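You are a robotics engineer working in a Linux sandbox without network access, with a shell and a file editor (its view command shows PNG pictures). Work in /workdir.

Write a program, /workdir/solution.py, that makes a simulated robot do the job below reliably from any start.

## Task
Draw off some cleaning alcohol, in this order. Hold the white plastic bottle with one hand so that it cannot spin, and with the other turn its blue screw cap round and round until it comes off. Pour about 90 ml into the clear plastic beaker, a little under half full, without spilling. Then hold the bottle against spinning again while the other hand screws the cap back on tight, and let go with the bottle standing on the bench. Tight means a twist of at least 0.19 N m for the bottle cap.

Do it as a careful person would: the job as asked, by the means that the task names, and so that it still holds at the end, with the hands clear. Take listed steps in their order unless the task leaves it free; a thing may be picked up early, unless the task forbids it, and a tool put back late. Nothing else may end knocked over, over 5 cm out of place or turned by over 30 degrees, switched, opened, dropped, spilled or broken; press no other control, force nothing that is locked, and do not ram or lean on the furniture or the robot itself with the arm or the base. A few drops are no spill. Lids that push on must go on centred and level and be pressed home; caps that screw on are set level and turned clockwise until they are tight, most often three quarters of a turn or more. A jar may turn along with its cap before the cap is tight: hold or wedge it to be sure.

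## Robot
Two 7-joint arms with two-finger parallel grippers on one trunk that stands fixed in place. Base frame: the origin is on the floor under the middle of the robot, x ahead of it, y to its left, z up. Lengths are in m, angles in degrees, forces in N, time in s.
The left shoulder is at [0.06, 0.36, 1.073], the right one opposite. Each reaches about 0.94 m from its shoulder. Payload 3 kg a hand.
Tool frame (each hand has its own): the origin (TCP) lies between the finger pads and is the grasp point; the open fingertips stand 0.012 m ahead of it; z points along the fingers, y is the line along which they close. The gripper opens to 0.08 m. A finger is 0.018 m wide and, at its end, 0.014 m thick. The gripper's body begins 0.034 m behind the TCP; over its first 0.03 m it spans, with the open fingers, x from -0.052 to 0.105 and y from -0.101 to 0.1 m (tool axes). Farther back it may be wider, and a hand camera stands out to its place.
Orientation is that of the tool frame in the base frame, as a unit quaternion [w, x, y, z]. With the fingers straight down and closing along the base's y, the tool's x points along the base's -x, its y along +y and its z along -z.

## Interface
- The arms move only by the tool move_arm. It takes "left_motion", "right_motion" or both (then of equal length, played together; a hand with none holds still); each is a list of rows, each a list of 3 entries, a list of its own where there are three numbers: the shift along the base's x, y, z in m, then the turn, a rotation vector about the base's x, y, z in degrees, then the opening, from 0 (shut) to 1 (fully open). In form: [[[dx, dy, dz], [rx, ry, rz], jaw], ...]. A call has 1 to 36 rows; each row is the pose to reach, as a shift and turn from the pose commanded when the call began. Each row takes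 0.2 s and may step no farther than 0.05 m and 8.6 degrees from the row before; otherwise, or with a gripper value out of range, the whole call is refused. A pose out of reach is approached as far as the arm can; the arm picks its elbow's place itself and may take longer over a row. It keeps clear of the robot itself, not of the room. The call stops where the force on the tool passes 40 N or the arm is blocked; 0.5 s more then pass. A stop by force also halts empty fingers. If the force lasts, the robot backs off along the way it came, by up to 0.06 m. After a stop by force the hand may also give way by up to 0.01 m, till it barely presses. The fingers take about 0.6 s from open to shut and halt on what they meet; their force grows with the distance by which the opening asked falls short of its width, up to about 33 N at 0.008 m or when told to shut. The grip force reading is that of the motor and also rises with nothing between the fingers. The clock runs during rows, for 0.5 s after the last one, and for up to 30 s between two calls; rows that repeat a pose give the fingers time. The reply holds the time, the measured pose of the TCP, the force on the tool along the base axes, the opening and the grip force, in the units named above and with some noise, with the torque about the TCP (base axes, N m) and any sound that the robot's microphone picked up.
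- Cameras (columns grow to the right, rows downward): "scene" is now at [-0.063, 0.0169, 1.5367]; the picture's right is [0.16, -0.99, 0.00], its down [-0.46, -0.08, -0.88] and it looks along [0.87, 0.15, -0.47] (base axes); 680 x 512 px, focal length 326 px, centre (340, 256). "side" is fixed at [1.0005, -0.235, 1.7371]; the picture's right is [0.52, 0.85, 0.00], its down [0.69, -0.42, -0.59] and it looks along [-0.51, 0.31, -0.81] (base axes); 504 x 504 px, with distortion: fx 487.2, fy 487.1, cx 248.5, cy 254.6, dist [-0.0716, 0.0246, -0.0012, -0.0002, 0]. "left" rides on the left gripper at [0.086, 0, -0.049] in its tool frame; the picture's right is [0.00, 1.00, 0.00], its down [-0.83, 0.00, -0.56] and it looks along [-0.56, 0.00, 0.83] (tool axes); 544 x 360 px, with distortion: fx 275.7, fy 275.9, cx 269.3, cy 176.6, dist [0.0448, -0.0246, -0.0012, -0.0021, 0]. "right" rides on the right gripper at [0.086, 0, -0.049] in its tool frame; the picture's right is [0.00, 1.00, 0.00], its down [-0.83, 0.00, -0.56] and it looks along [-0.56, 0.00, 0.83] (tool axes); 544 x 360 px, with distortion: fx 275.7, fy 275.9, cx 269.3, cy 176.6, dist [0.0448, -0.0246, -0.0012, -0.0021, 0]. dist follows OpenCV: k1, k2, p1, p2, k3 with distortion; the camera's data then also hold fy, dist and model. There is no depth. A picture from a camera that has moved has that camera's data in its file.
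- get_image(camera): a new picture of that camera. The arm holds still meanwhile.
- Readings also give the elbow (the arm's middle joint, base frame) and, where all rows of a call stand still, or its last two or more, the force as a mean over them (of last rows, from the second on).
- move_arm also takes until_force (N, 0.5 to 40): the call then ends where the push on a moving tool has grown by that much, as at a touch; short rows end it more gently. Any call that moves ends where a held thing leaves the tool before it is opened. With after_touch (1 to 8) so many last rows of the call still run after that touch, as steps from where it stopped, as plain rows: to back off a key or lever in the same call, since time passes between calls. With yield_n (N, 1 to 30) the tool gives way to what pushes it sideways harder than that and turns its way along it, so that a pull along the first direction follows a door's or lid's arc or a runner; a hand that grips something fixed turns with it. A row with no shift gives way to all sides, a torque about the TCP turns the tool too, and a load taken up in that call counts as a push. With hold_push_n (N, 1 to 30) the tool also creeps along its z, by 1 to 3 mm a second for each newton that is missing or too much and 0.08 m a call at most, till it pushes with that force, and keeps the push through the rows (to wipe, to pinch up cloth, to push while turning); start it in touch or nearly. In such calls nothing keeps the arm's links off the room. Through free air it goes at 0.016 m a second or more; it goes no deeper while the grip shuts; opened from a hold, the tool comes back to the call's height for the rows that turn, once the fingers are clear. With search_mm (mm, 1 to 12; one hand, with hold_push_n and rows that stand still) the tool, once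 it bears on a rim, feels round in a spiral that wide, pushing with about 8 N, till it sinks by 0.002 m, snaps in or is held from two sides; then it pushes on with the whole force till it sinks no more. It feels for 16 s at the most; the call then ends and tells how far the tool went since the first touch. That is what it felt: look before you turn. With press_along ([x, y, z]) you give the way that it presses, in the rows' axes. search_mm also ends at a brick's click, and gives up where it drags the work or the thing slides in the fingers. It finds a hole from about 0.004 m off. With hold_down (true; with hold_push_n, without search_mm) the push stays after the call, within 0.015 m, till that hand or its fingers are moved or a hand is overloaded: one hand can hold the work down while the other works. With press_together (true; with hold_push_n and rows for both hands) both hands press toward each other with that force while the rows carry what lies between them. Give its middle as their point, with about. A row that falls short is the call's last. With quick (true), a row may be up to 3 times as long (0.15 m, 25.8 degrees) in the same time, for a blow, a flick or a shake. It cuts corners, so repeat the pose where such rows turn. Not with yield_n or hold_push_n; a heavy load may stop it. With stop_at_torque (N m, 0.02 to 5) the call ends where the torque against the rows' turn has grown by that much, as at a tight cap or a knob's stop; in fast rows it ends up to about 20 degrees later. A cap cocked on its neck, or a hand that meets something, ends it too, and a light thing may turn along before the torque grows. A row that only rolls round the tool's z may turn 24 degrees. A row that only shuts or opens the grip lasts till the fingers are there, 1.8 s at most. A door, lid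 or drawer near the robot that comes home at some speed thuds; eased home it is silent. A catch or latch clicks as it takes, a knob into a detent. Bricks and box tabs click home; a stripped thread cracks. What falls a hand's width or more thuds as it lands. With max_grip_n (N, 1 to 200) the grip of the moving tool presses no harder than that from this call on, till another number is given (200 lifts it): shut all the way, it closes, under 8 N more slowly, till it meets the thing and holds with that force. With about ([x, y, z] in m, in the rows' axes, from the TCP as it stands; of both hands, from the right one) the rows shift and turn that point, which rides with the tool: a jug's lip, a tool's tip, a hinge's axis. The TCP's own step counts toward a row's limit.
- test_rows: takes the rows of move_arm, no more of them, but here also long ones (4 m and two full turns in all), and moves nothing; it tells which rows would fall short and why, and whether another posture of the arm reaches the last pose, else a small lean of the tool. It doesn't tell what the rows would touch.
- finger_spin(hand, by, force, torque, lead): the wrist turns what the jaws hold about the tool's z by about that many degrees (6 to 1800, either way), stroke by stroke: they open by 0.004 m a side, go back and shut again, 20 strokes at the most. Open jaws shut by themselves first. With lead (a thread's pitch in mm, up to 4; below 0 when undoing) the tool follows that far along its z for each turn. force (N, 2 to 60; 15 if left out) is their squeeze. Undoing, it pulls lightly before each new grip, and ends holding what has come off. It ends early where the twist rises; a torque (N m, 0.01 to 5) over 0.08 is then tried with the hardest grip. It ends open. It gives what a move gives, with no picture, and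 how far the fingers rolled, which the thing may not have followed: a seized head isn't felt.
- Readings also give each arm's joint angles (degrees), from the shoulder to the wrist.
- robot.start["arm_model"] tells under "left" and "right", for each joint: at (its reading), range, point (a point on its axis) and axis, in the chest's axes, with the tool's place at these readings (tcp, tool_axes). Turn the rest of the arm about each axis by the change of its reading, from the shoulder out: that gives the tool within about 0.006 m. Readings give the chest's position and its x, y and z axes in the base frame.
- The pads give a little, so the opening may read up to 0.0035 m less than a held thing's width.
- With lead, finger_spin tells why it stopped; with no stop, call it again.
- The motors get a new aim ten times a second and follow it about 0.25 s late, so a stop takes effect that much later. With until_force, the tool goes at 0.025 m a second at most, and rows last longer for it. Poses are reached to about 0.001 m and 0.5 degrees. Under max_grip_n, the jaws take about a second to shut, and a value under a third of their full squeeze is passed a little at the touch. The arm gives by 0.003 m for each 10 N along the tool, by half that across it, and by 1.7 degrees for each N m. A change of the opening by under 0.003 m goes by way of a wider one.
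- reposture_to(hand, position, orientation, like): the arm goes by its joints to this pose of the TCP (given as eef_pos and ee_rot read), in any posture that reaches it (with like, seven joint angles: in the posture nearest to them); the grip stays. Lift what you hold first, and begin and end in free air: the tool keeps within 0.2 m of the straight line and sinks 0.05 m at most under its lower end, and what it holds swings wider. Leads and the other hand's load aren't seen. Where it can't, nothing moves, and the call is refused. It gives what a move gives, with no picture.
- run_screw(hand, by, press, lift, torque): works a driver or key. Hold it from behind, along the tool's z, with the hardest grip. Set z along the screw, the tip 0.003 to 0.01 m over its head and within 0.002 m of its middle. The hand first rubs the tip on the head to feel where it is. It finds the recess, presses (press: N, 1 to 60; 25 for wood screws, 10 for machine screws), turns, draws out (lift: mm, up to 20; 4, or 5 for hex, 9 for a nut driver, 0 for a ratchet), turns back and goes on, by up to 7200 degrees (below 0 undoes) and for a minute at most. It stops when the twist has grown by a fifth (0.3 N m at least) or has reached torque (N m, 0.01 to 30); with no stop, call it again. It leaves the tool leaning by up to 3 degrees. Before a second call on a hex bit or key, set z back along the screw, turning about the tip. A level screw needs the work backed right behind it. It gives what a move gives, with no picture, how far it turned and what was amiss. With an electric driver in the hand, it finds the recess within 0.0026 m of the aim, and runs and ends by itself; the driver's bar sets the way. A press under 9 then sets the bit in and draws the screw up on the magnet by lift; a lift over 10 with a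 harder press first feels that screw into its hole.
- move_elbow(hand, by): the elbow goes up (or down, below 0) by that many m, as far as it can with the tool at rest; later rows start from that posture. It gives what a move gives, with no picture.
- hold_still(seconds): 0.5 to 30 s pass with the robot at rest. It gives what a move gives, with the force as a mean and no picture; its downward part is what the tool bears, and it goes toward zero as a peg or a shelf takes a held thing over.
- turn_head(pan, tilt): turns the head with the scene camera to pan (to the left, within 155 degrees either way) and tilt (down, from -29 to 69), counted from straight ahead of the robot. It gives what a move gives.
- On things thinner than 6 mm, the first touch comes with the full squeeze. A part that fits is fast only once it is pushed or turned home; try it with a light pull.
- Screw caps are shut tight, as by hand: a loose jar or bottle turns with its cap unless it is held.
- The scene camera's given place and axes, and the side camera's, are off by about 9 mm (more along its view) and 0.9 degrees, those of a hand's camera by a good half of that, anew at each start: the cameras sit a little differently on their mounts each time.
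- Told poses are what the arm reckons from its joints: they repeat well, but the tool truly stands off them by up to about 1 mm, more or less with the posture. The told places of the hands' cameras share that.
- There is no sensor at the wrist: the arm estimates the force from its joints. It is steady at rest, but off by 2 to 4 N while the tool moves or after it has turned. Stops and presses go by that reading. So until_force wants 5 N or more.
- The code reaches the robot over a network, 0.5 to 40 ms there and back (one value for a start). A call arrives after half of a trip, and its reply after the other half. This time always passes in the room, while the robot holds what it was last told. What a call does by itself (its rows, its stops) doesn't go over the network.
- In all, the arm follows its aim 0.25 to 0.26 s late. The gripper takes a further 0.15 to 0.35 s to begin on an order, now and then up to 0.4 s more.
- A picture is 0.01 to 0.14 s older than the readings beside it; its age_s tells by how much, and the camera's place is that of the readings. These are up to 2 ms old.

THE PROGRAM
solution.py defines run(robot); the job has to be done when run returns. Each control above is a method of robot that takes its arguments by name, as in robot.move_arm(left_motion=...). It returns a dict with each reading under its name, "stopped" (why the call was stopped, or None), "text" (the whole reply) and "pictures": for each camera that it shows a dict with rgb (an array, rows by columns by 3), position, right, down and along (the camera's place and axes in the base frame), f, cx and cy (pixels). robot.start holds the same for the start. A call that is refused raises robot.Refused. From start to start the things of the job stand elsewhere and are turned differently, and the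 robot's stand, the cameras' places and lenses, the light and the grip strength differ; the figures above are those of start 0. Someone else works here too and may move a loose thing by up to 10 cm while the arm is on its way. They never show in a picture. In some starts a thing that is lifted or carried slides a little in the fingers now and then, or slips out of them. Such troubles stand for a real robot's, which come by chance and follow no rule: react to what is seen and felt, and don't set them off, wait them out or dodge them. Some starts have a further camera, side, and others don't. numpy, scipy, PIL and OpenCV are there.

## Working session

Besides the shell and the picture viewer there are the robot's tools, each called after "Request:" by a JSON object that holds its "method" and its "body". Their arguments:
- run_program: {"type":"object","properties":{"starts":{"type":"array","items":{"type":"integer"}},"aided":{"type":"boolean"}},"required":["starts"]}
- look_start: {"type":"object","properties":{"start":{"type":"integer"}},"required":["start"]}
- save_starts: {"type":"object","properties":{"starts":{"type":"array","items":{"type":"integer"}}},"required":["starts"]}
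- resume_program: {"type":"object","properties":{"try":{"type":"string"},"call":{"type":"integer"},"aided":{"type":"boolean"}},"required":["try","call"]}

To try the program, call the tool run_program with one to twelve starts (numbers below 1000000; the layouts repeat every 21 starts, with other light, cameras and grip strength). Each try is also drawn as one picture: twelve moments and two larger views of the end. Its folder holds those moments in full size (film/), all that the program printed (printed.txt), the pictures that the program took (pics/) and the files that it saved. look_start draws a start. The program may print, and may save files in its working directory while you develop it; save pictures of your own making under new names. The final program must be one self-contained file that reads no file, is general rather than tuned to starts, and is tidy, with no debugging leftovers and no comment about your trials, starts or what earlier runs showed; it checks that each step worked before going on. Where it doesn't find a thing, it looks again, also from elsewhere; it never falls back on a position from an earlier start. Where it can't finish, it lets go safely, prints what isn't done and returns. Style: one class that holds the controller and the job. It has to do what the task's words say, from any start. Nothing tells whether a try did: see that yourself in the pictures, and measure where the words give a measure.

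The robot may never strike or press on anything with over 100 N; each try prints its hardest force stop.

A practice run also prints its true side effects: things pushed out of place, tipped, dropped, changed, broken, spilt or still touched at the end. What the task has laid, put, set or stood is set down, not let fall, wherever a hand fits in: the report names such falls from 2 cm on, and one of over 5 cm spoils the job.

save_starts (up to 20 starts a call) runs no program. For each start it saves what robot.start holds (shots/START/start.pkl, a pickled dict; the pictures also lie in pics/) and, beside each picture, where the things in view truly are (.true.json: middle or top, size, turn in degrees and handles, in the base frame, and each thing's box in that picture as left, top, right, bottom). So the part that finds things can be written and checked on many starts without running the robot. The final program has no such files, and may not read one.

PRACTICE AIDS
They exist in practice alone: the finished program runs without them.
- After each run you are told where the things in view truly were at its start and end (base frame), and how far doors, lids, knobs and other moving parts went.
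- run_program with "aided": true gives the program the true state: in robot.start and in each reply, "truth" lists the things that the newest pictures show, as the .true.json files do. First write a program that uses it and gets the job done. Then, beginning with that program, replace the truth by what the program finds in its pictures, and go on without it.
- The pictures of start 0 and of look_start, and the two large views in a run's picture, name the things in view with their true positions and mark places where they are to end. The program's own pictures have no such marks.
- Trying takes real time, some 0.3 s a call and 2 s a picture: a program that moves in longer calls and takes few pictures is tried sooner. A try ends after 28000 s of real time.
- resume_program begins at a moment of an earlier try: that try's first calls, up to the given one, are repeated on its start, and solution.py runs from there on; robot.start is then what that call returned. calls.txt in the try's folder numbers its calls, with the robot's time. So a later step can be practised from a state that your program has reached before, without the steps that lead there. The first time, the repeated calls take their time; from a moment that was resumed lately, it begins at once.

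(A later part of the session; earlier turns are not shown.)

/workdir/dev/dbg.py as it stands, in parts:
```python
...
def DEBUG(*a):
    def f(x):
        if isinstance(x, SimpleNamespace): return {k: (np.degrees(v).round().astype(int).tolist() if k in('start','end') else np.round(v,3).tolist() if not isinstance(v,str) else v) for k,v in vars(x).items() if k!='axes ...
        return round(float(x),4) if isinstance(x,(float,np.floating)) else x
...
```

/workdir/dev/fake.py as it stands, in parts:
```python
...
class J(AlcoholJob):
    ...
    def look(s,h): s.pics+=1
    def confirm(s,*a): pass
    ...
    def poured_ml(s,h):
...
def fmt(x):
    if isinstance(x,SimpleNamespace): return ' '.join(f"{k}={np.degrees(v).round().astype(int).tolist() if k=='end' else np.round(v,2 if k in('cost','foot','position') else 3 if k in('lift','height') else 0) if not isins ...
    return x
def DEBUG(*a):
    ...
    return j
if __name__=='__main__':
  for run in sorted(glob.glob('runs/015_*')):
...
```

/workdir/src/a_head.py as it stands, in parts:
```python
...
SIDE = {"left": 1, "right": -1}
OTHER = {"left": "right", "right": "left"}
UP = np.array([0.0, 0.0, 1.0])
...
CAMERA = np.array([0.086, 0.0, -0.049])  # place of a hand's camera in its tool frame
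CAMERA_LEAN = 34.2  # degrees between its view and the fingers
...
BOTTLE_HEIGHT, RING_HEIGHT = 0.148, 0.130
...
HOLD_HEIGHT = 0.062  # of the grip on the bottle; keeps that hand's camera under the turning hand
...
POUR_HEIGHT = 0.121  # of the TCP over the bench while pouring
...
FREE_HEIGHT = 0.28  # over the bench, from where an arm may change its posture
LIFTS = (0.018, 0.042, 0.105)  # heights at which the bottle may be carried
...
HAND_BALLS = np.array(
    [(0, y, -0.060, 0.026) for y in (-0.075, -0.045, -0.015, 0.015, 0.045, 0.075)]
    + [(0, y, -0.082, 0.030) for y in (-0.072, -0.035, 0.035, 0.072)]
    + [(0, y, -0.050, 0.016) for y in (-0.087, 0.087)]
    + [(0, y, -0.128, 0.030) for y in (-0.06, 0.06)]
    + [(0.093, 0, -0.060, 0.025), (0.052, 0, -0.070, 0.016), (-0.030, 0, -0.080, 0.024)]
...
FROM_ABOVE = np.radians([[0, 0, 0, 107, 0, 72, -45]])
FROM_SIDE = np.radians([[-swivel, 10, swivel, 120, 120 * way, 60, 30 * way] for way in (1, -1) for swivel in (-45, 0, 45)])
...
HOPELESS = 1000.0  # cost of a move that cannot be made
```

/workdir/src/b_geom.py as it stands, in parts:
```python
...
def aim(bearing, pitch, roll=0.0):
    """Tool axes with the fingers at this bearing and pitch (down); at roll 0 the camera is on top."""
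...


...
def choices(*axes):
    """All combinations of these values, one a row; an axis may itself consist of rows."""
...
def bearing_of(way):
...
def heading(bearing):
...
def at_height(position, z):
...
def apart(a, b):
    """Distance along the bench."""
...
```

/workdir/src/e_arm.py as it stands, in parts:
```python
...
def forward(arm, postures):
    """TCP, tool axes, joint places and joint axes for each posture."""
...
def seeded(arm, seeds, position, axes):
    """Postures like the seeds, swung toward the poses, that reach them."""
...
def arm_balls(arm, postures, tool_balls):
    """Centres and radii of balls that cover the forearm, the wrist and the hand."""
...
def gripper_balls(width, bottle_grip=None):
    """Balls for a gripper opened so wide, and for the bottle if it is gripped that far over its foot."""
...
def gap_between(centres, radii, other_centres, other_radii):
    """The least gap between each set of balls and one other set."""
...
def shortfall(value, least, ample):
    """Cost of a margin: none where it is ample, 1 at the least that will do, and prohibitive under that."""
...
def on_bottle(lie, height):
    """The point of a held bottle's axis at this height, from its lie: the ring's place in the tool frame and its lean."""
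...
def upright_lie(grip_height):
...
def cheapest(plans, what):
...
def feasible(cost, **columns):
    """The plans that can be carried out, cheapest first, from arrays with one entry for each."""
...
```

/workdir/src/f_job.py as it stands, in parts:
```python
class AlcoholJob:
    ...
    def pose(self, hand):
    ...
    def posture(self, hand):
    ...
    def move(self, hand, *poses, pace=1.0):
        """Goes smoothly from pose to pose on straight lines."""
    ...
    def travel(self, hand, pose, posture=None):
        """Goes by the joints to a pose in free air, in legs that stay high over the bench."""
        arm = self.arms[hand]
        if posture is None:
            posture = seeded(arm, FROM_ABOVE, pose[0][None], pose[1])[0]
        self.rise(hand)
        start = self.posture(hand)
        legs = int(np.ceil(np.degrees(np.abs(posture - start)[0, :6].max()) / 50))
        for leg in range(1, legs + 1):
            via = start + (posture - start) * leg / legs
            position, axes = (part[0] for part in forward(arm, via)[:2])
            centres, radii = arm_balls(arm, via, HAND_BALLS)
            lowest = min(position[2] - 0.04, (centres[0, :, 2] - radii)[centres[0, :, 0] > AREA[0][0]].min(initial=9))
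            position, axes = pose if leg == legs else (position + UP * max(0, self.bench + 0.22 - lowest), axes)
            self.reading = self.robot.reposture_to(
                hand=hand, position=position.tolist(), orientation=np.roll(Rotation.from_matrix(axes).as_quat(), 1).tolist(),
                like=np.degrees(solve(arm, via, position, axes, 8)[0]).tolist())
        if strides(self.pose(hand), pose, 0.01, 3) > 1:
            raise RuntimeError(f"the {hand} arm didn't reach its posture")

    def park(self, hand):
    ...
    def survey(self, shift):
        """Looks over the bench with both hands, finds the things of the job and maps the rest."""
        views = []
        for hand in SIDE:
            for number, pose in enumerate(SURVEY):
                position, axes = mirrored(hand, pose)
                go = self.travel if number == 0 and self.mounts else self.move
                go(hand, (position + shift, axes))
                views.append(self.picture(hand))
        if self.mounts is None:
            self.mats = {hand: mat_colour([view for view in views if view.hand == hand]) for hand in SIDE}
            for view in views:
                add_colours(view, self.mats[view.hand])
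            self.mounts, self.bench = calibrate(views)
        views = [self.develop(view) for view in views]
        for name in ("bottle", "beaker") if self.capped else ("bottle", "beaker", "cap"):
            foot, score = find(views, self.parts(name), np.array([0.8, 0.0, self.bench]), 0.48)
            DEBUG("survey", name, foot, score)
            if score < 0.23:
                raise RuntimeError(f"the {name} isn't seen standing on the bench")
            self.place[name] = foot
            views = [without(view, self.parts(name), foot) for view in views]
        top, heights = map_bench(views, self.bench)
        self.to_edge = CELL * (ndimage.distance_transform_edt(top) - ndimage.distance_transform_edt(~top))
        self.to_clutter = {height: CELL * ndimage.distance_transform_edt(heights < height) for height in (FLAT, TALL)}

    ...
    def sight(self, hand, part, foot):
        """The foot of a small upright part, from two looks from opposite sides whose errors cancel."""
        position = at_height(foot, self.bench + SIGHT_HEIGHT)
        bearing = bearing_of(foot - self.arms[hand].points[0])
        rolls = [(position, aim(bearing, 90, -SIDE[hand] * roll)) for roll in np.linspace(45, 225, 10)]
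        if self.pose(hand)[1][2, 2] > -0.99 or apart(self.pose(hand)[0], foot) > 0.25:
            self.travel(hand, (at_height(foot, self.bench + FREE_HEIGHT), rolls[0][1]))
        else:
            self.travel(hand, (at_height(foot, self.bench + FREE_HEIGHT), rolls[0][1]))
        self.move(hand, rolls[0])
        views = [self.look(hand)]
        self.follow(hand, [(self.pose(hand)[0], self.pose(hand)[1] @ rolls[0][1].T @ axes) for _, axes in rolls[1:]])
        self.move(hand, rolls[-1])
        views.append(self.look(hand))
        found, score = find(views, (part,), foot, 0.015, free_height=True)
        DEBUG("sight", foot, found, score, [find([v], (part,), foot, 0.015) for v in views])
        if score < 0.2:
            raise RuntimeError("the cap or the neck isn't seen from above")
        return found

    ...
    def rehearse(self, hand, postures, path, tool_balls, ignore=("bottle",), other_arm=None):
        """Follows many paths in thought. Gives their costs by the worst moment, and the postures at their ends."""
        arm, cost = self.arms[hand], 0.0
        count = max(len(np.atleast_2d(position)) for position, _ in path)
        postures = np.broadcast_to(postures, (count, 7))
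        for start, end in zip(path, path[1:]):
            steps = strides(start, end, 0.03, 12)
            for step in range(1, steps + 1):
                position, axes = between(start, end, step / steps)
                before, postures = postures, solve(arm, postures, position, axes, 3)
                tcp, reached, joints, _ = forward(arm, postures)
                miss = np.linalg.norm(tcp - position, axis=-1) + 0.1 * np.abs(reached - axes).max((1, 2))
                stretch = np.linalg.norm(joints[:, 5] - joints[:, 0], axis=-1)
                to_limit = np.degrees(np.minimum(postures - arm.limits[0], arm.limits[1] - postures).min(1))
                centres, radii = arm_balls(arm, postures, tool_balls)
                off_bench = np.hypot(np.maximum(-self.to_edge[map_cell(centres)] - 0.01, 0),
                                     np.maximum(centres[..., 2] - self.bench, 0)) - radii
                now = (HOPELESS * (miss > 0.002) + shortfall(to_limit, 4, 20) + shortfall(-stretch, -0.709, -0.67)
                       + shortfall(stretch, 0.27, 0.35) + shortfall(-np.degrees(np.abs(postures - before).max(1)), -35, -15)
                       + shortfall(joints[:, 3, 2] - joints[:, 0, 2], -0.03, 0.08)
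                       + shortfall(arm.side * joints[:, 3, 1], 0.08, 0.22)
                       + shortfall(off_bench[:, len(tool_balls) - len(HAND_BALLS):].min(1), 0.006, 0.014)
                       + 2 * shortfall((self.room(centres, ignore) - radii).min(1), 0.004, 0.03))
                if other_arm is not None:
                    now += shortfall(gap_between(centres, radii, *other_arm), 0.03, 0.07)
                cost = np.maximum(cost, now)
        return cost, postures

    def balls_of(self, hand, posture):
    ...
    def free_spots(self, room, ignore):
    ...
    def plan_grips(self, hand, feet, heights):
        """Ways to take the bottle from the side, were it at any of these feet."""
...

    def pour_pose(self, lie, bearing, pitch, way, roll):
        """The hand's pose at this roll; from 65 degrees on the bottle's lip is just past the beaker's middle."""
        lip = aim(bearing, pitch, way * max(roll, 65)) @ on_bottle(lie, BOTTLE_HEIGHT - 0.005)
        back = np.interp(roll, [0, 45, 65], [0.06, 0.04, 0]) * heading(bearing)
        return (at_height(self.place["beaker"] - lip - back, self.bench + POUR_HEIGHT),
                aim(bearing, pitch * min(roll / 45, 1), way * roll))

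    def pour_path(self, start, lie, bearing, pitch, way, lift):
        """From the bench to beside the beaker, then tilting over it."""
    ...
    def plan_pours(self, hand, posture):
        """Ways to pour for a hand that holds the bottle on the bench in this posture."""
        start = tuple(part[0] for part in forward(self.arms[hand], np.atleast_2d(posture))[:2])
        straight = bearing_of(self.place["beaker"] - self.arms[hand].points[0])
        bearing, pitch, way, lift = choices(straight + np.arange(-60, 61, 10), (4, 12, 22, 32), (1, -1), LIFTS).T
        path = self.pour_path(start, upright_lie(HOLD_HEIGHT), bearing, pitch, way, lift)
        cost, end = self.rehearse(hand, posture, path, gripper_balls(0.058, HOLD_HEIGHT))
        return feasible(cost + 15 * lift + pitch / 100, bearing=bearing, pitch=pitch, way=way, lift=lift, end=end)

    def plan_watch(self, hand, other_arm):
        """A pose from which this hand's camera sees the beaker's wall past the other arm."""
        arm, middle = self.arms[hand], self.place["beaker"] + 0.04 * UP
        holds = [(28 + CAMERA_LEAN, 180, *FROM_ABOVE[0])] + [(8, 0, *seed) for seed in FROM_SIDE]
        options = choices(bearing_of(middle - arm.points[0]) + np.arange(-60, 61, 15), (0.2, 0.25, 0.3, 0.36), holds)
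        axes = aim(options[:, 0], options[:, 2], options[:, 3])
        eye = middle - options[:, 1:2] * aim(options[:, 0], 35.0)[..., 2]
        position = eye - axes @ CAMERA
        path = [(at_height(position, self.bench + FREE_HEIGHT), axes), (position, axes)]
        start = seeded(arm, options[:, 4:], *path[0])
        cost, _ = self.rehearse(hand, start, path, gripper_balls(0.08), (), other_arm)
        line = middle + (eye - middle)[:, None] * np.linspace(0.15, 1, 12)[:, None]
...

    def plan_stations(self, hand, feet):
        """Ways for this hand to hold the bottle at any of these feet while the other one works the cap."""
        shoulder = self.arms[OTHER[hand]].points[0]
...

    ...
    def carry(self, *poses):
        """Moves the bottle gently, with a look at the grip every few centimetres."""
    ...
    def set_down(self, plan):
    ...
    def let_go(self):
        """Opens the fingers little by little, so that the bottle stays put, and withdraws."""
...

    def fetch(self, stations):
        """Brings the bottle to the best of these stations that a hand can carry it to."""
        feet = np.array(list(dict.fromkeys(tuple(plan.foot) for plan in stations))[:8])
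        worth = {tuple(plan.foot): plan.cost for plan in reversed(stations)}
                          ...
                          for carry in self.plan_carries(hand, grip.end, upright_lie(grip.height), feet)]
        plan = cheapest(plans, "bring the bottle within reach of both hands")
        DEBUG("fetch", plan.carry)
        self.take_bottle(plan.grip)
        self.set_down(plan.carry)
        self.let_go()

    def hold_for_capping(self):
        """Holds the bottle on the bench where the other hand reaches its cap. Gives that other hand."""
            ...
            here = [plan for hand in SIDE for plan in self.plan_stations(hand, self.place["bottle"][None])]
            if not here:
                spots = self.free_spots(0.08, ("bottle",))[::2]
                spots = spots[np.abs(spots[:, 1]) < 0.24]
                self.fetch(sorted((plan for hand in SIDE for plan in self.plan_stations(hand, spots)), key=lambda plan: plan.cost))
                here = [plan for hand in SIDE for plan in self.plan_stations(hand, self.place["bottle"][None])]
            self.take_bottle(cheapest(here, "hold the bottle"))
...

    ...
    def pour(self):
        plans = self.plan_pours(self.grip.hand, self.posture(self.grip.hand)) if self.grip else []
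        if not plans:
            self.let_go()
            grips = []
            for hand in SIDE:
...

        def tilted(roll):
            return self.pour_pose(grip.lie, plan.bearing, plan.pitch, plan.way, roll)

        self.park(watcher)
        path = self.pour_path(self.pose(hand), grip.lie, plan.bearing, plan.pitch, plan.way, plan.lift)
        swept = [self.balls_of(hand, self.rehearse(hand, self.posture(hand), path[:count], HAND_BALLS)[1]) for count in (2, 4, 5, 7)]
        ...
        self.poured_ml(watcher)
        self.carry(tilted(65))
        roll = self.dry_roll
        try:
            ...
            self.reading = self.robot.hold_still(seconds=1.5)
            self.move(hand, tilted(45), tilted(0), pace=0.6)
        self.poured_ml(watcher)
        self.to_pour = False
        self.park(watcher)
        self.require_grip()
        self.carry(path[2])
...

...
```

```bash
cd /workdir; python - <<'E'
s=open('/workdir/src/f_job.py').read()
def rep(a,b):
    global s
    assert s.count(a)==1,a
    s=s.replace(a,b)
rep('''                       + shortfall(off_bench[:, len(tool_balls) - len(HAND_BALLS):].min(1), 0.006, 0.014)
''','''                       + shortfall(off_bench[:, len(tool_balls) - len(HAND_BALLS):].min(1), 0.005, 0.012)
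                       + 2 * shortfall(off_bench[:, len(tool_balls):].min(1), 0.012, 0.035)
''')
rep('''        return feasible(cost + 15 * lift + pitch / 100, bearing''','''        sight_line = self.sight_lines(bearing_of(self.place["beaker"] - self.arms[OTHER[hand]].points[0]), 0.3)
        in_view = gap_between(*arm_balls(self.arms[hand], end, gripper_balls(0.058, HOLD_HEIGHT)), sight_line, np.zeros(12))
        cost += 3 * shortfall(in_view, -0.11, 0.08)
        return feasible(cost + 15 * lift + pitch / 100, bearing''')
i=s.index('    def plan_watch'); j=s.index('    def plan_stations')
s=s[:i]+'''    def sight_lines(self, bearing, distance):
        """Twelve points from near the beaker to a camera that looks down on it along this bearing."""
        back = -np.asarray(distance)[..., None] * aim(bearing, 35.0)[..., 2]
        return self.place["beaker"] + 0.04 * UP + back[..., None, :] * np.linspace(0.15, 1, 12)[:, None]

    def plan_watches(self, hand, other_arm):
        """Poses from which this hand's camera sees the beaker's wall past the other arm, and poses high above them."""
        arm = self.arms[hand]
        holds = [(30 + CAMERA_LEAN, 180, *FROM_ABOVE[0])] + [(8, 0, *seed) for seed in FROM_SIDE]
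        options = choices(bearing_of(self.place["beaker"] - arm.points[0]) + np.arange(-75, 76, 15), (0.2, 0.25, 0.3, 0.36), holds)
        bearing, distance, pitch, roll = options[:, :4].T
        lines, axes = self.sight_lines(bearing, distance), aim(bearing, pitch, roll)
        position = lines[:, -1] - axes @ CAMERA
        path = [(at_height(position, self.bench + FREE_HEIGHT + 0.04), aim(bearing, pitch + 22, roll)), (position, axes)]
        start = seeded(arm, options[:, 4:], *path[0])
        cost, _ = self.rehearse(hand, start, path, gripper_balls(0.08), (), other_arm)
        cost += shortfall(gap_between(lines, np.zeros(12), *other_arm), 0.018, 0.05) + 4 * distance + 0.3 * (roll == 0)
        return feasible(cost, high=list(zip(*path[0])), low=list(zip(*path[1])), start=start)

    def plan_watched_pour(self):
        """The best pour from the present grip that the other hand can watch, and how; else None twice."""
        hand = self.grip.hand
        for plan in self.plan_pours(hand, self.posture(hand))[:30]:
            plan.path = self.pour_path(self.pose(hand), self.grip.lie, plan.bearing, plan.pitch, plan.way, plan.lift)
            half_way = self.rehearse(hand, plan.end, plan.path[:3:-1], HAND_BALLS)[1]
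            swept = zip(self.balls_of(hand, half_way), self.balls_of(hand, plan.end))
            watches = self.plan_watches(OTHER[hand], [np.concatenate(part) for part in swept])
            if watches:
                return plan, watches[0]
        return None, None

'''+s[j:]
rep('''            if not here:
                spots = self.free_spots(0.08, ("bottle",))[::2]
                spots = spots[np.abs(spots[:, 1]) < 0.24]
                self.fetch(sorted((plan for hand in SIDE for plan in self.plan_stations(hand, spots)), key=lambda plan: plan.cost))
                here''','''            cost = min([plan.cost for plan in here], default=HOPELESS)
            if cost > 2 and self.fetch(cost):
                here''')
i=s.index('    def fetch'); j=s.index('        feet = np.array(list(dict')
s=s[:i]+'''    def fetch(self, cost_here):
        """Carries the bottle to a place that suits both hands, if that is worth it. Tells whether it did."""
        spots = self.free_spots(0.08, ("bottle",))[::2]
        spots = spots[np.abs(spots[:, 1]) < 0.24]
        stations = sorted((plan for hand in SIDE for plan in self.plan_stations(hand, spots)), key=lambda plan: plan.cost)
'''+s[j:]
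rep('''        for hand in SIDE:
            for grip in self.plan_grips(hand, [self.place["bottle"]], (HOLD_HEIGHT, 0.085))[:3]:''','''        for hand in SIDE if stations else ():
            for grip in self.plan_grips(hand, [self.place["bottle"]], (HOLD_HEIGHT, 0.085))[:4]:''')
rep('''        plan = cheapest(plans, "bring the bottle within reach of both hands")
        DEBUG("fetch", plan.carry)
''','''        plan = min(plans, key=lambda plan: plan.cost, default=None)
        if plan is None or plan.cost > cost_here:
            return False
        DEBUG("fetch", cost_here, plan.cost, plan.carry)
''')
rep('''        self.set_down(plan.carry)
        self.let_go()
''','''        self.set_down(plan.carry)
        self.let_go()
        return True
''')
rep('''        plans = self.plan_pours(self.grip.hand, self.posture(self.grip.hand)) if self.grip else []
        if not plans:
''','''        plan, watch = self.plan_watched_pour() if self.grip else (None, None)
        if plan is None or plan.cost > 4:
''')
rep('''            plans = self.plan_pours(self.grip.hand, self.posture(self.grip.hand))
        plan, grip = cheapest(plans, "pour into the beaker"), self.grip
        DEBUG("pour", plan)
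''','''            plan, watch = self.plan_watched_pour()
        if plan is None:
            raise RuntimeError("found no way to watch the beaker while pouring")
        grip, path = self.grip, plan.path
        DEBUG("pour", plan, "watch", watch.cost, watch.low[0], np.degrees(watch.start).round())
''')
i=s.index('        self.park(watcher)\n        path ='); j=s.index('        self.carry(tilted(65))')
s=s[:i]+'''        self.travel(watcher, watch.high, watch.start)
        self.confirm("beaker", self.look(watcher))
        self.carry(*path[1:3])
        self.carry(tilted(0), tilted(45))
        self.move(watcher, watch.low, pace=0.8)
        self.poured_ml(watcher)
'''+s[j:]
rep('''            self.move(hand, tilted(45), tilted(0), pace=0.6)
        self.poured_ml(watcher)
        self.to_pour = False
        self.park(watcher)
''','''            self.move(hand, tilted(45), pace=0.6)
            self.poured_ml(watcher)
            self.move(watcher, watch.high)
            self.move(hand, tilted(0), pace=0.6)
        self.to_pour = False
''')
rep('''        if self.pose(hand)[1][2, 2] > -0.99 or apart(self.pose(hand)[0], foot) > 0.25:
            self.travel(hand, (at_height(foot, self.bench + FREE_HEIGHT), rolls[0][1]))
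        else:
            self.travel(hand, (at_height(foot, self.bench + FREE_HEIGHT), rolls[0][1]))
''','''        self.travel(hand, (at_height(foot, self.bench + FREE_HEIGHT), rolls[0][1]))
''')
rep("legs = int(np.ceil(np.degrees(np.abs(posture - start)[0, :6].max()) / 50))","legs = 1 + int(np.degrees(np.abs(posture - start)[0, :6].max()) / 50)")
open('/workdir/src/f_job.py','w').write(s)
E
sed -i "s/if k not in('axes','start'))/if k not in('axes','start','path'))/" dev/fake.py; sed -i "s/if k!='axes'}/if k not in('axes','path')}/" dev/dbg.py; sed -i 's/^    return x$/    return round(float(x),2) if isinstance(x,float) else x/' dev/fake.py
python dev/fake.py
```

```text
runs/015_start0 {'bottle': array([0.61 , 0.189, 0.902]), 'beaker': array([ 0.828, -0.106,  0.902])}
   take cost=2.37 hand=right foot=[0.61 0.19 0.9 ] bearing=-0.0 height=0.062 end=[27, 49, 36, 95, -134, 82, -48]
   cap spot [0.675 0.4   0.902] 0.7
   pour cost=2.14 bearing=-32.0 pitch=32.0 way=-1.0 lift=0.018 end=[-6, 32, 33, 96, -92, 54, -168] watch 1.78 [0.778 0.097 1.022] [ 45.  33. -50.  76.  86.  78.  88.]
   cpu 9 sim 251 calls 92 pics 43
runs/015_start1 {'bottle': array([0.638, 0.166, 0.902]), 'beaker': array([ 0.914, -0.151,  0.902])}
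   take cost=2.91 hand=right foot=[0.64 0.17 0.9 ] bearing=-3.0 height=0.062 end=[24, 49, 36, 94, -134, 81, -48]
   cap spot [0.7   0.375 0.902] 0.76
   pour cost=2.49 bearing=-36.0 pitch=32.0 way=-1.0 lift=0.042 end=[-7, 46, 33, 77, -93, 57, -177] watch 2.5 [0.851 0.1   1.056] [ -4.  47.  27.  47.  37.  64. 105.]
   cpu 15 sim 244 calls 90 pics 43
runs/015_start11 {'bottle': array([ 0.858, -0.057,  0.903]), 'beaker': array([0.734, 0.037, 0.903])}
   fetch 1000.0 7.3 cost=1.28 foot=[ 0.63 -0.02  0.9 ] bearing=66.0 lift=0.018
   take cost=1.57 hand=right foot=[ 0.86 -0.06  0.9 ] bearing=66.0 height=0.085 end=[13, 54, -1, 71, 113, 61, 50]
   take cost=2.47 hand=left foot=[ 0.63 -0.02  0.9 ] bearing=-4.0 height=0.062 end=[42, 26, 1, 121, -136, 65, -23]
   FAIL found no way to lay the cap aside
   cpu 6 sim 114 calls 44 pics 13
runs/015_start12 {'bottle': array([0.657, 0.023, 0.901]), 'beaker': array([ 0.635, -0.18 ,  0.901])}
   take cost=2.28 hand=right foot=[0.66 0.02 0.9 ] bearing=3.0 height=0.062 end=[40, 29, 1, 115, -136, 63, -24]
   cap spot [0.7   0.225 0.901] 0.77
   pour cost=2.15 bearing=-43.0 pitch=32.0 way=-1.0 lift=0.018 end=[32, -1, -8, 137, -80, 52, -153] watch 1.37 [ 0.63  -0.033  1.106] [ 34.  28.   0.  58.   3.  92. -54.]
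   cpu 11 sim 244 calls 90 pics 41
runs/015_start16 {'bottle': array([ 0.776, -0.051,  0.902]), 'beaker': array([ 0.956, -0.205,  0.902])}
   fetch 1000.0 4.84 cost=0.27 foot=[0.65 0.03 0.9 ] bearing=-75.0 lift=0.018
   take cost=0.0 hand=left foot=[ 0.78 -0.05  0.9 ] bearing=-75.0 height=0.085 end=[21, 48, -1, 80, 115, 63, 46]
   take cost=2.85 hand=right foot=[0.65 0.03 0.9 ] bearing=3.0 height=0.062 end=[41, 29, 1, 116, -136, 63, -24]
   cap spot [0.65  0.25  0.902] 0.73
   pour cost=2.52 bearing=-30.0 pitch=32.0 way=-1.0 lift=0.042 end=[6, 48, 4, 68, -73, 35, -188] watch 2.08 [0.836 0.023 1.056] [ 24.  37. -10.  62.  63.  48. 107.]
   cpu 13 sim 300 calls 115 pics 49
runs/015_start2 {'bottle': array([0.73 , 0.113, 0.902]), 'beaker': array([ 0.879, -0.09 ,  0.902])}
   take cost=2.75 hand=right foot=[0.73 0.11 0.9 ] bearing=5.0 height=0.062 end=[40, 45, 1, 88, -134, 54, -33]
   cap spot [0.7   0.325 0.902] 0.72
   pour cost=2.14 bearing=-32.0 pitch=32.0 way=-1.0 lift=0.018 end=[16, 38, 5, 82, -77, 45, -175] watch 3.77 [0.807 0.158 1.057] [ 36.  36. -49.  71.  87.  82.  88.]
   cpu 12 sim 255 calls 93 pics 41
runs/015_start29 {'bottle': array([0.855, 0.182, 0.901]), 'beaker': array([0.727, 0.107, 0.901])}
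   fetch 1000.0 5.17 cost=0.46 foot=[0.68 0.23 0.9 ] bearing=-58.0 lift=0.018
   take cost=0.19 hand=left foot=[0.86 0.18 0.9 ] bearing=-58.0 height=0.085 end=[4, 46, -1, 84, 115, 64, 44]
   take cost=2.69 hand=right foot=[0.68 0.23 0.9 ] bearing=14.0 height=0.062 end=[23, 57, 36, 81, -149, 63, -49]
   cap spot [0.725 0.4   0.901] 1.11
   pour cost=2.13 bearing=-25.0 pitch=32.0 way=-1.0 lift=0.018 end=[5, 40, 47, 92, -95, 73, -166] watch 1.22 [0.703 0.252 1.107] [  8.  18.   0.  73.   4.  88. -72.]
   cpu 8 sim 280 calls 107 pics 45
runs/015_start3 {'bottle': array([0.797, 0.237, 0.901]), 'beaker': array([ 0.91 , -0.097,  0.901])}
   fetch 1000.0 4.44 cost=0.27 foot=[0.73 0.18 0.9 ] bearing=21.0 lift=0.018
   take cost=0.0 hand=left foot=[0.8  0.24 0.9 ] bearing=21.0 height=0.085 end=[16, 32, 1, 107, -135, 58, -28]
   take cost=2.61 hand=right foot=[0.73 0.18 0.9 ] bearing=-6.0 height=0.062 end=[25, 62, 35, 72, -137, 75, -56]
   cap spot [0.7   0.4   0.901] 0.92
   take cost=2.59 hand=right foot=[0.73 0.18 0.9 ] bearing=-6.0 height=0.062 end=[25, 62, 35, 72, -137, 75, -56]
   FAIL found no way to watch the beaker while pouring
   cpu 42 sim 154 calls 62 pics 14
runs/015_start4 {'bottle': array([0.764, 0.065, 0.901]), 'beaker': array([0.957, 0.178, 0.901])}
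   fetch 1000.0 4.57 cost=0.27 foot=[ 0.68 -0.02  0.9 ] bearing=-68.0 lift=0.018
   take cost=0.0 hand=left foot=[0.76 0.06 0.9 ] bearing=-68.0 height=0.085 end=[13, 38, -1, 97, 116, 67, 39]
   take cost=2.65 hand=left foot=[ 0.68 -0.02  0.9 ] bearing=-2.0 height=0.062 end=[39, 31, 1, 111, -136, 62, -25]
   cap spot [ 0.675 -0.325  0.901] 1.14
   pour cost=2.21 bearing=28.0 pitch=32.0 way=1.0 lift=0.018 end=[6, 50, 6, 65, -74, 37, -189] watch 2.36 [ 0.856 -0.005  1.022] [ 41.  52. -50.  50.  92.  61. 110.]
   cpu 13 sim 297 calls 112 pics 47
runs/015_start6 {'bottle': array([0.669, 0.125, 0.902]), 'beaker': array([0.765, 0.079, 0.902])}
   take cost=2.56 hand=right foot=[0.67 0.13 0.9 ] bearing=-6.0 height=0.062 end=[20, 49, 36, 95, -134, 82, -48]
   cap spot [0.7   0.35  0.902] 0.74
   pour cost=2.12 bearing=12.0 pitch=32.0 way=-1.0 lift=0.018 end=[14, 38, 11, 85, -94, 13, -183] watch 1.2 [0.707 0.214 1.107] [ 12.  19.  -0.  71.   3.  88. -55.]
   FAIL the left hand didn't get there (it fell short)
   cpu 9 sim 184 calls 73 pics 36
runs/015_start7 {'bottle': array([ 0.793, -0.027,  0.9  ]), 'beaker': array([ 0.64 , -0.139,  0.9  ])}
   fetch 1000.0 4.18 cost=0.27 foot=[ 0.68 -0.02  0.9 ] bearing=-73.0 lift=0.018
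   take cost=0.0 hand=left foot=[ 0.79 -0.03  0.9 ] bearing=-73.0 height=0.085 end=[19, 49, -1, 79, 115, 63, 46]
   take cost=2.28 hand=left foot=[ 0.68 -0.02  0.9 ] bearing=-62.0 height=0.062 end=[25, 32, -1, 111, 136, 62, 25]
   cap spot [ 0.75 -0.15  0.9 ] 2.16
   pour cost=1.85 bearing=-81.0 pitch=4.0 way=1.0 lift=0.018 end=[35, 43, -10, 84, 115, 62, -47] watch 0.83 [ 0.598 -0.19   1.048] [ 17.  -2.  -0.  99.   2.  79. -34.]
   cpu 12 sim 274 calls 103 pics 42
runs/015_start8 {'bottle': array([0.855, 0.182, 0.902]), 'beaker': array([0.727, 0.107, 0.902])}
   fetch 1000.0 5.17 cost=0.46 foot=[0.68 0.23 0.9 ] bearing=-58.0 lift=0.018
   take cost=0.19 hand=left foot=[0.86 0.18 0.9 ] bearing=-58.0 height=0.085 end=[4, 46, -1, 84, 115, 64, 44]
   take cost=2.69 hand=right foot=[0.68 0.23 0.9 ] bearing=14.0 height=0.062 end=[23, 57, 36, 81, -149, 63, -49]
   cap spot [0.725 0.4   0.902] 1.11
   pour cost=2.13 bearing=-25.0 pitch=32.0 way=-1.0 lift=0.018 end=[5, 40, 47, 92, -95, 73, -166] watch 1.22 [0.703 0.252 1.107] [  8.  18.   0.  73.   4.  88. -72.]
   cpu 8 sim 280 calls 107 pics 45
```

```bash
cd /workdir; cat > dev/ed.py <<'E'
class Ed:
    def __init__(s,f): s.f='/workdir/src/'+f; s.s=open(s.f).read()
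    def rep(s,a,b):
        assert s.s.count(a)==1,(s.s.count(a),a); s.s=s.s.replace(a,b); open(s.f,'w').write(s.s)
    def span(s,a,b,new):
        assert s.s.count(a)==1,(s.s.count(a),a); i=s.s.index(a); j=len(s.s) if b is None else s.s.index(b,i); s.s=s.s[:i]+new+s.s[j:]; open(s.f,'w').write(s.s)
E
python - <<'E'
exec(open('/workdir/dev/ed.py').read())
e=Ed('f_job.py')
e.span('    def pour_pose','    def sight_lines','''    def pour_pose(self, lie, style, tilt):
        """The hand's pose at this tilt of the bottle; from 65 degrees on its lip is just past the beaker's middle.

        The style tells the bearing of the axis that the bottle tilts about, to which side it tilts, by how much
        the hand comes to lie above it, and how far the hand is swung outward before it begins.
        """
        bearing, way, above, swing = np.moveaxis(style, -1, 0)
        early = max(0.0, 1 - tilt / 45)
        spin = Rotation.from_rotvec(np.multiply.outer(-way * above * (1 - early), [1, 0, 0]), degrees=True).as_matrix()
        bearing = bearing + swing * early
        lip = aim(bearing, 0.0, way * max(tilt, 65)) @ spin @ on_bottle(lie, BOTTLE_HEIGHT - 0.005)
        back = np.interp(tilt, [0, 45, 65], [0.06, 0.04, 0]) * heading(bearing)
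        return at_height(self.place["beaker"] - lip - back, self.bench + POUR_HEIGHT), aim(bearing, 0.0, way * tilt) @ spin

    def pour_path(self, start, lie, style, lift):
        """From the bench to beside the beaker, then tilting over it."""
        tilts = [self.pour_pose(lie, style, tilt) for tilt in (0, 45, 65, 96)]
        high = start[0][2] + lift
        return [start, (at_height(start[0], high), start[1]), (at_height(tilts[0][0], high), tilts[0][1])] + tilts

    def plan_pours(self, hand, posture):
        """Ways to pour for a hand that holds the bottle on the bench in this posture."""
        start = tuple(part[0] for part in forward(self.arms[hand], np.atleast_2d(posture))[:2])
        straight = bearing_of(self.place["beaker"] - self.arms[hand].points[0])
        options = choices(straight + np.arange(-60, 61, 12), (1, -1), (5, 20, 35, 50), (0, 30 * SIDE[hand]), LIFTS)
        style, lift = options[:, :4], options[:, 4]
        balls = gripper_balls(0.058, HOLD_HEIGHT)
        cost, end = self.rehearse(hand, posture, self.pour_path(start, upright_lie(HOLD_HEIGHT), style, lift), balls)
        sight_line = self.sight_lines(bearing_of(self.place["beaker"] - self.arms[OTHER[hand]].points[0]), 0.3)
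        cost += 3 * shortfall(gap_between(*arm_balls(self.arms[hand], end, balls), sight_line, np.zeros(12)), -0.11, 0.1)
        return feasible(cost + 15 * lift + (style[:, 2] + np.abs(style[:, 3])) / 300, style=style, lift=lift, end=end)

''')
e.rep('''        path = [(at_height(position, self.bench + FREE_HEIGHT + 0.04), aim(bearing, pitch + 22, roll)), (position, axes)]
''','''        path = [(at_height(self.sight_lines(bearing, 0.42)[:, -1] - axes @ CAMERA, self.bench + FREE_HEIGHT), axes), (position, axes)]
''')
e.rep("plan.bearing, plan.pitch, plan.way, plan.lift)\n            half","plan.style, plan.lift)\n            half")
e.rep("self.pour_pose(grip.lie, plan.bearing, plan.pitch, plan.way, roll)","self.pour_pose(grip.lie, plan.style, roll)")
E
sed -i 's/^if __name__/np.random.seed(1)\nif __name__/' dev/fake.py
python dev/fake.py | cut -c1-190
```

```text
runs/015_start0 {'bottle': array([0.61 , 0.189, 0.902]), 'beaker': array([ 0.828, -0.106,  0.902])}
   take cost=2.26 hand=right foot=[0.61 0.19 0.9 ] bearing=-0.0 height=0.062 end=[27, 49, 36, 95, -134, 82, -48]
   cap spot [0.675 0.4   0.902] 0.66
   pour cost=2.03 style=[-30.  -1.  50. -30.] lift=0.018 end=[-3, 33, 28, 90, -65, 54, -186] watch 1.5 [0.734 0.066 1.142] [ 19.  14.  -1.  91.  21.  58. -52.]
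   cpu 11 sim 247 calls 90 pics 43
runs/015_start1 {'bottle': array([0.638, 0.166, 0.902]), 'beaker': array([ 0.914, -0.151,  0.902])}
   take cost=2.74 hand=right foot=[0.64 0.17 0.9 ] bearing=-3.0 height=0.062 end=[24, 49, 36, 94, -134, 81, -48]
   cap spot [0.675 0.375 0.902] 0.79
   pour cost=2.32 style=[-34.  -1.  35.   0.] lift=0.042 end=[0, 44, 24, 75, -82, 55, -178] watch 1.83 [0.863 0.052 1.022] [ 31.  45. -45.  71. 114.  87.  76.]
   cpu 13 sim 258 calls 94 pics 43
runs/015_start11 {'bottle': array([ 0.858, -0.057,  0.903]), 'beaker': array([0.734, 0.037, 0.903])}
   fetch 1000.0 7.13 cost=1.28 foot=[ 0.63 -0.02  0.9 ] bearing=66.0 lift=0.018
   take cost=1.57 hand=right foot=[ 0.86 -0.06  0.9 ] bearing=66.0 height=0.085 end=[13, 54, -1, 71, 113, 61, 50]
   take cost=2.3 hand=left foot=[ 0.63 -0.02  0.9 ] bearing=-4.0 height=0.062 end=[42, 26, 1, 121, -136, 65, -23]
   FAIL found no way to lay the cap aside
   cpu 7 sim 114 calls 44 pics 13
runs/015_start12 {'bottle': array([0.657, 0.023, 0.901]), 'beaker': array([ 0.635, -0.18 ,  0.901])}
   take cost=2.07 hand=right foot=[0.66 0.02 0.9 ] bearing=3.0 height=0.062 end=[40, 29, 1, 115, -136, 63, -24]
   cap spot [0.7   0.225 0.901] 0.77
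   pour cost=1.94 style=[-43.  -1.  50.   0.] lift=0.018 end=[30, -2, -8, 133, -55, 49, -170] watch 1.2 [ 0.669 -0.037  1.106] [ 19.  25.  -0.  72.  26.  82. -88.]
   cpu 12 sim 245 calls 90 pics 41
runs/015_start16 {'bottle': array([ 0.776, -0.051,  0.902]), 'beaker': array([ 0.956, -0.205,  0.902])}
   fetch 1000.0 4.76 cost=0.27 foot=[0.65 0.03 0.9 ] bearing=-75.0 lift=0.018
   take cost=0.0 hand=left foot=[ 0.78 -0.05  0.9 ] bearing=-75.0 height=0.085 end=[21, 48, -1, 80, 115, 63, 46]
   take cost=2.77 hand=right foot=[0.65 0.03 0.9 ] bearing=3.0 height=0.062 end=[41, 29, 1, 116, -136, 63, -24]
   cap spot [0.675 0.225 0.902] 0.61
   pour cost=2.44 style=[-26.  -1.  20.   0.] lift=0.042 end=[19, 48, -17, 71, -84, 28, -166] watch 2.24 [ 0.859 -0.02   1.022] [ 18.  28.  -5.  84. 101.  49.  67.]
   cpu 16 sim 301 calls 115 pics 48
runs/015_start2 {'bottle': array([0.73 , 0.113, 0.902]), 'beaker': array([ 0.879, -0.09 ,  0.902])}
   take cost=2.56 hand=right foot=[0.73 0.11 0.9 ] bearing=5.0 height=0.062 end=[40, 45, 1, 88, -134, 54, -33]
   cap spot [0.675 0.325 0.902] 0.7
   pour cost=1.96 style=[-30.  -1.  35.   0.] lift=0.018 end=[23, 38, -3, 81, -67, 44, -179] watch 2.27 [0.778 0.078 1.142] [ 16.  21.  -1.  80.  20.  61. -51.]
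   cpu 15 sim 249 calls 91 pics 41
runs/015_start29 {'bottle': array([0.855, 0.182, 0.901]), 'beaker': array([0.727, 0.107, 0.901])}
   fetch 1000.0 4.98 cost=0.46 foot=[0.68 0.23 0.9 ] bearing=-58.0 lift=0.018
   take cost=0.19 hand=left foot=[0.86 0.18 0.9 ] bearing=-58.0 height=0.085 end=[4, 46, -1, 84, 115, 64, 44]
   take cost=2.51 hand=right foot=[0.68 0.23 0.9 ] bearing=14.0 height=0.062 end=[23, 57, 36, 81, -149, 63, -49]
   cap spot [0.725 0.4   0.901] 1.11
   pour cost=1.95 style=[-25.  -1.  50.   0.] lift=0.018 end=[9, 40, 42, 84, -71, 71, -176] watch 1.2 [0.703 0.252 1.107] [ -4.  10.  -3.  92.  27.  78. -93.]
   cpu 12 sim 282 calls 107 pics 45
runs/015_start3 {'bottle': array([0.797, 0.237, 0.901]), 'beaker': array([ 0.91 , -0.097,  0.901])}
   fetch 1000.0 4.46 cost=0.27 foot=[0.73 0.18 0.9 ] bearing=21.0 lift=0.018
   take cost=0.0 hand=left foot=[0.8  0.24 0.9 ] bearing=21.0 height=0.085 end=[16, 32, 1, 107, -135, 58, -28]
   take cost=2.63 hand=right foot=[0.73 0.18 0.9 ] bearing=-6.0 height=0.062 end=[25, 62, 35, 72, -137, 75, -56]
   cap spot [0.7   0.4   0.901] 0.95
   pour cost=2.15 style=[-31.  -1.  35.   0.] lift=0.018 end=[2, 47, 28, 72, -84, 57, -179] watch 2.7 [0.806 0.07  1.141] [ 16.  28.  -0.  71.  20.  64. -49.]
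   cpu 14 sim 302 calls 114 pics 48
runs/015_start4 {'bottle': array([0.764, 0.065, 0.901]), 'beaker': array([0.957, 0.178, 0.901])}
   fetch 1000.0 4.46 cost=0.27 foot=[ 0.68 -0.02  0.9 ] bearing=-68.0 lift=0.018
   take cost=0.0 hand=left foot=[0.76 0.06 0.9 ] bearing=-68.0 height=0.085 end=[13, 38, -1, 97, 116, 67, 39]
   take cost=2.54 hand=left foot=[ 0.68 -0.02  0.9 ] bearing=-2.0 height=0.062 end=[39, 31, 1, 111, -136, 62, -25]
   cap spot [ 0.675 -0.325  0.901] 1.07
   pour cost=2.09 style=[24.  1. 20.  0.] lift=0.018 end=[19, 49, -14, 68, -84, 29, -168] watch 2.51 [ 0.856 -0.005  1.022] [ 17.  25.  -5.  88. 102.  50.  66.]
   cpu 17 sim 301 calls 114 pics 48
runs/015_start6 {'bottle': array([0.669, 0.125, 0.902]), 'beaker': array([0.765, 0.079, 0.902])}
   take cost=2.37 hand=right foot=[0.67 0.13 0.9 ] bearing=-6.0 height=0.062 end=[20, 49, 36, 95, -134, 82, -48]
   cap spot [0.7   0.35  0.902] 0.79
   pour cost=1.93 style=[-16.  -1.  50.   0.] lift=0.018 end=[12, 37, 29, 84, -65, 56, -188] watch 1.2 [0.744 0.225 1.107] [ -3.  19.  -1.  80.  26.  80. -90.]
   FAIL the left hand didn't get there (it fell short)
   cpu 12 sim 185 calls 73 pics 36
runs/015_start7 {'bottle': array([ 0.793, -0.027,  0.9  ]), 'beaker': array([ 0.64 , -0.139,  0.9  ])}
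   fetch 1000.0 4.09 cost=0.27 foot=[ 0.68 -0.02  0.9 ] bearing=-73.0 lift=0.018
   take cost=0.0 hand=left foot=[ 0.79 -0.03  0.9 ] bearing=-73.0 height=0.085 end=[19, 49, -1, 79, 115, 63, 46]
   take cost=2.19 hand=left foot=[ 0.68 -0.02  0.9 ] bearing=-62.0 height=0.062 end=[25, 32, -1, 111, 136, 62, 25]
   cap spot [ 0.75 -0.15  0.9 ] 2.3
   pour cost=1.75 style=[-77.   1.   5.   0.] lift=0.018 end=[36, 40, -10, 87, 118, 57, -47] watch 0.85 [ 0.598 -0.19   1.048] [  4. -34.  -6. 141.  20.  58. -61.]
   cpu 16 sim 277 calls 104 pics 42
runs/015_start8 {'bottle': array([0.855, 0.182, 0.902]), 'beaker': array([0.727, 0.107, 0.902])}
   fetch 1000.0 4.98 cost=0.46 foot=[0.68 0.23 0.9 ] bearing=-58.0 lift=0.018
   take cost=0.19 hand=left foot=[0.86 0.18 0.9 ] bearing=-58.0 height=0.085 end=[4, 46, -1, 84, 115, 64, 44]
   take cost=2.51 hand=right foot=[0.68 0.23 0.9 ] bearing=14.0 height=0.062 end=[23, 57, 36, 81, -149, 63, -49]
   cap spot [0.725 0.4   0.902] 1.12
   pour cost=1.95 style=[-25.  -1.  50.   0.] lift=0.018 end=[9, 40, 42, 84, -71, 71, -176] watch 1.2 [0.703 0.252 1.107] [ -4.  10.  -3.  92.  27.  78. -93.]
   cpu 12 sim 282 calls 107 pics 45
```

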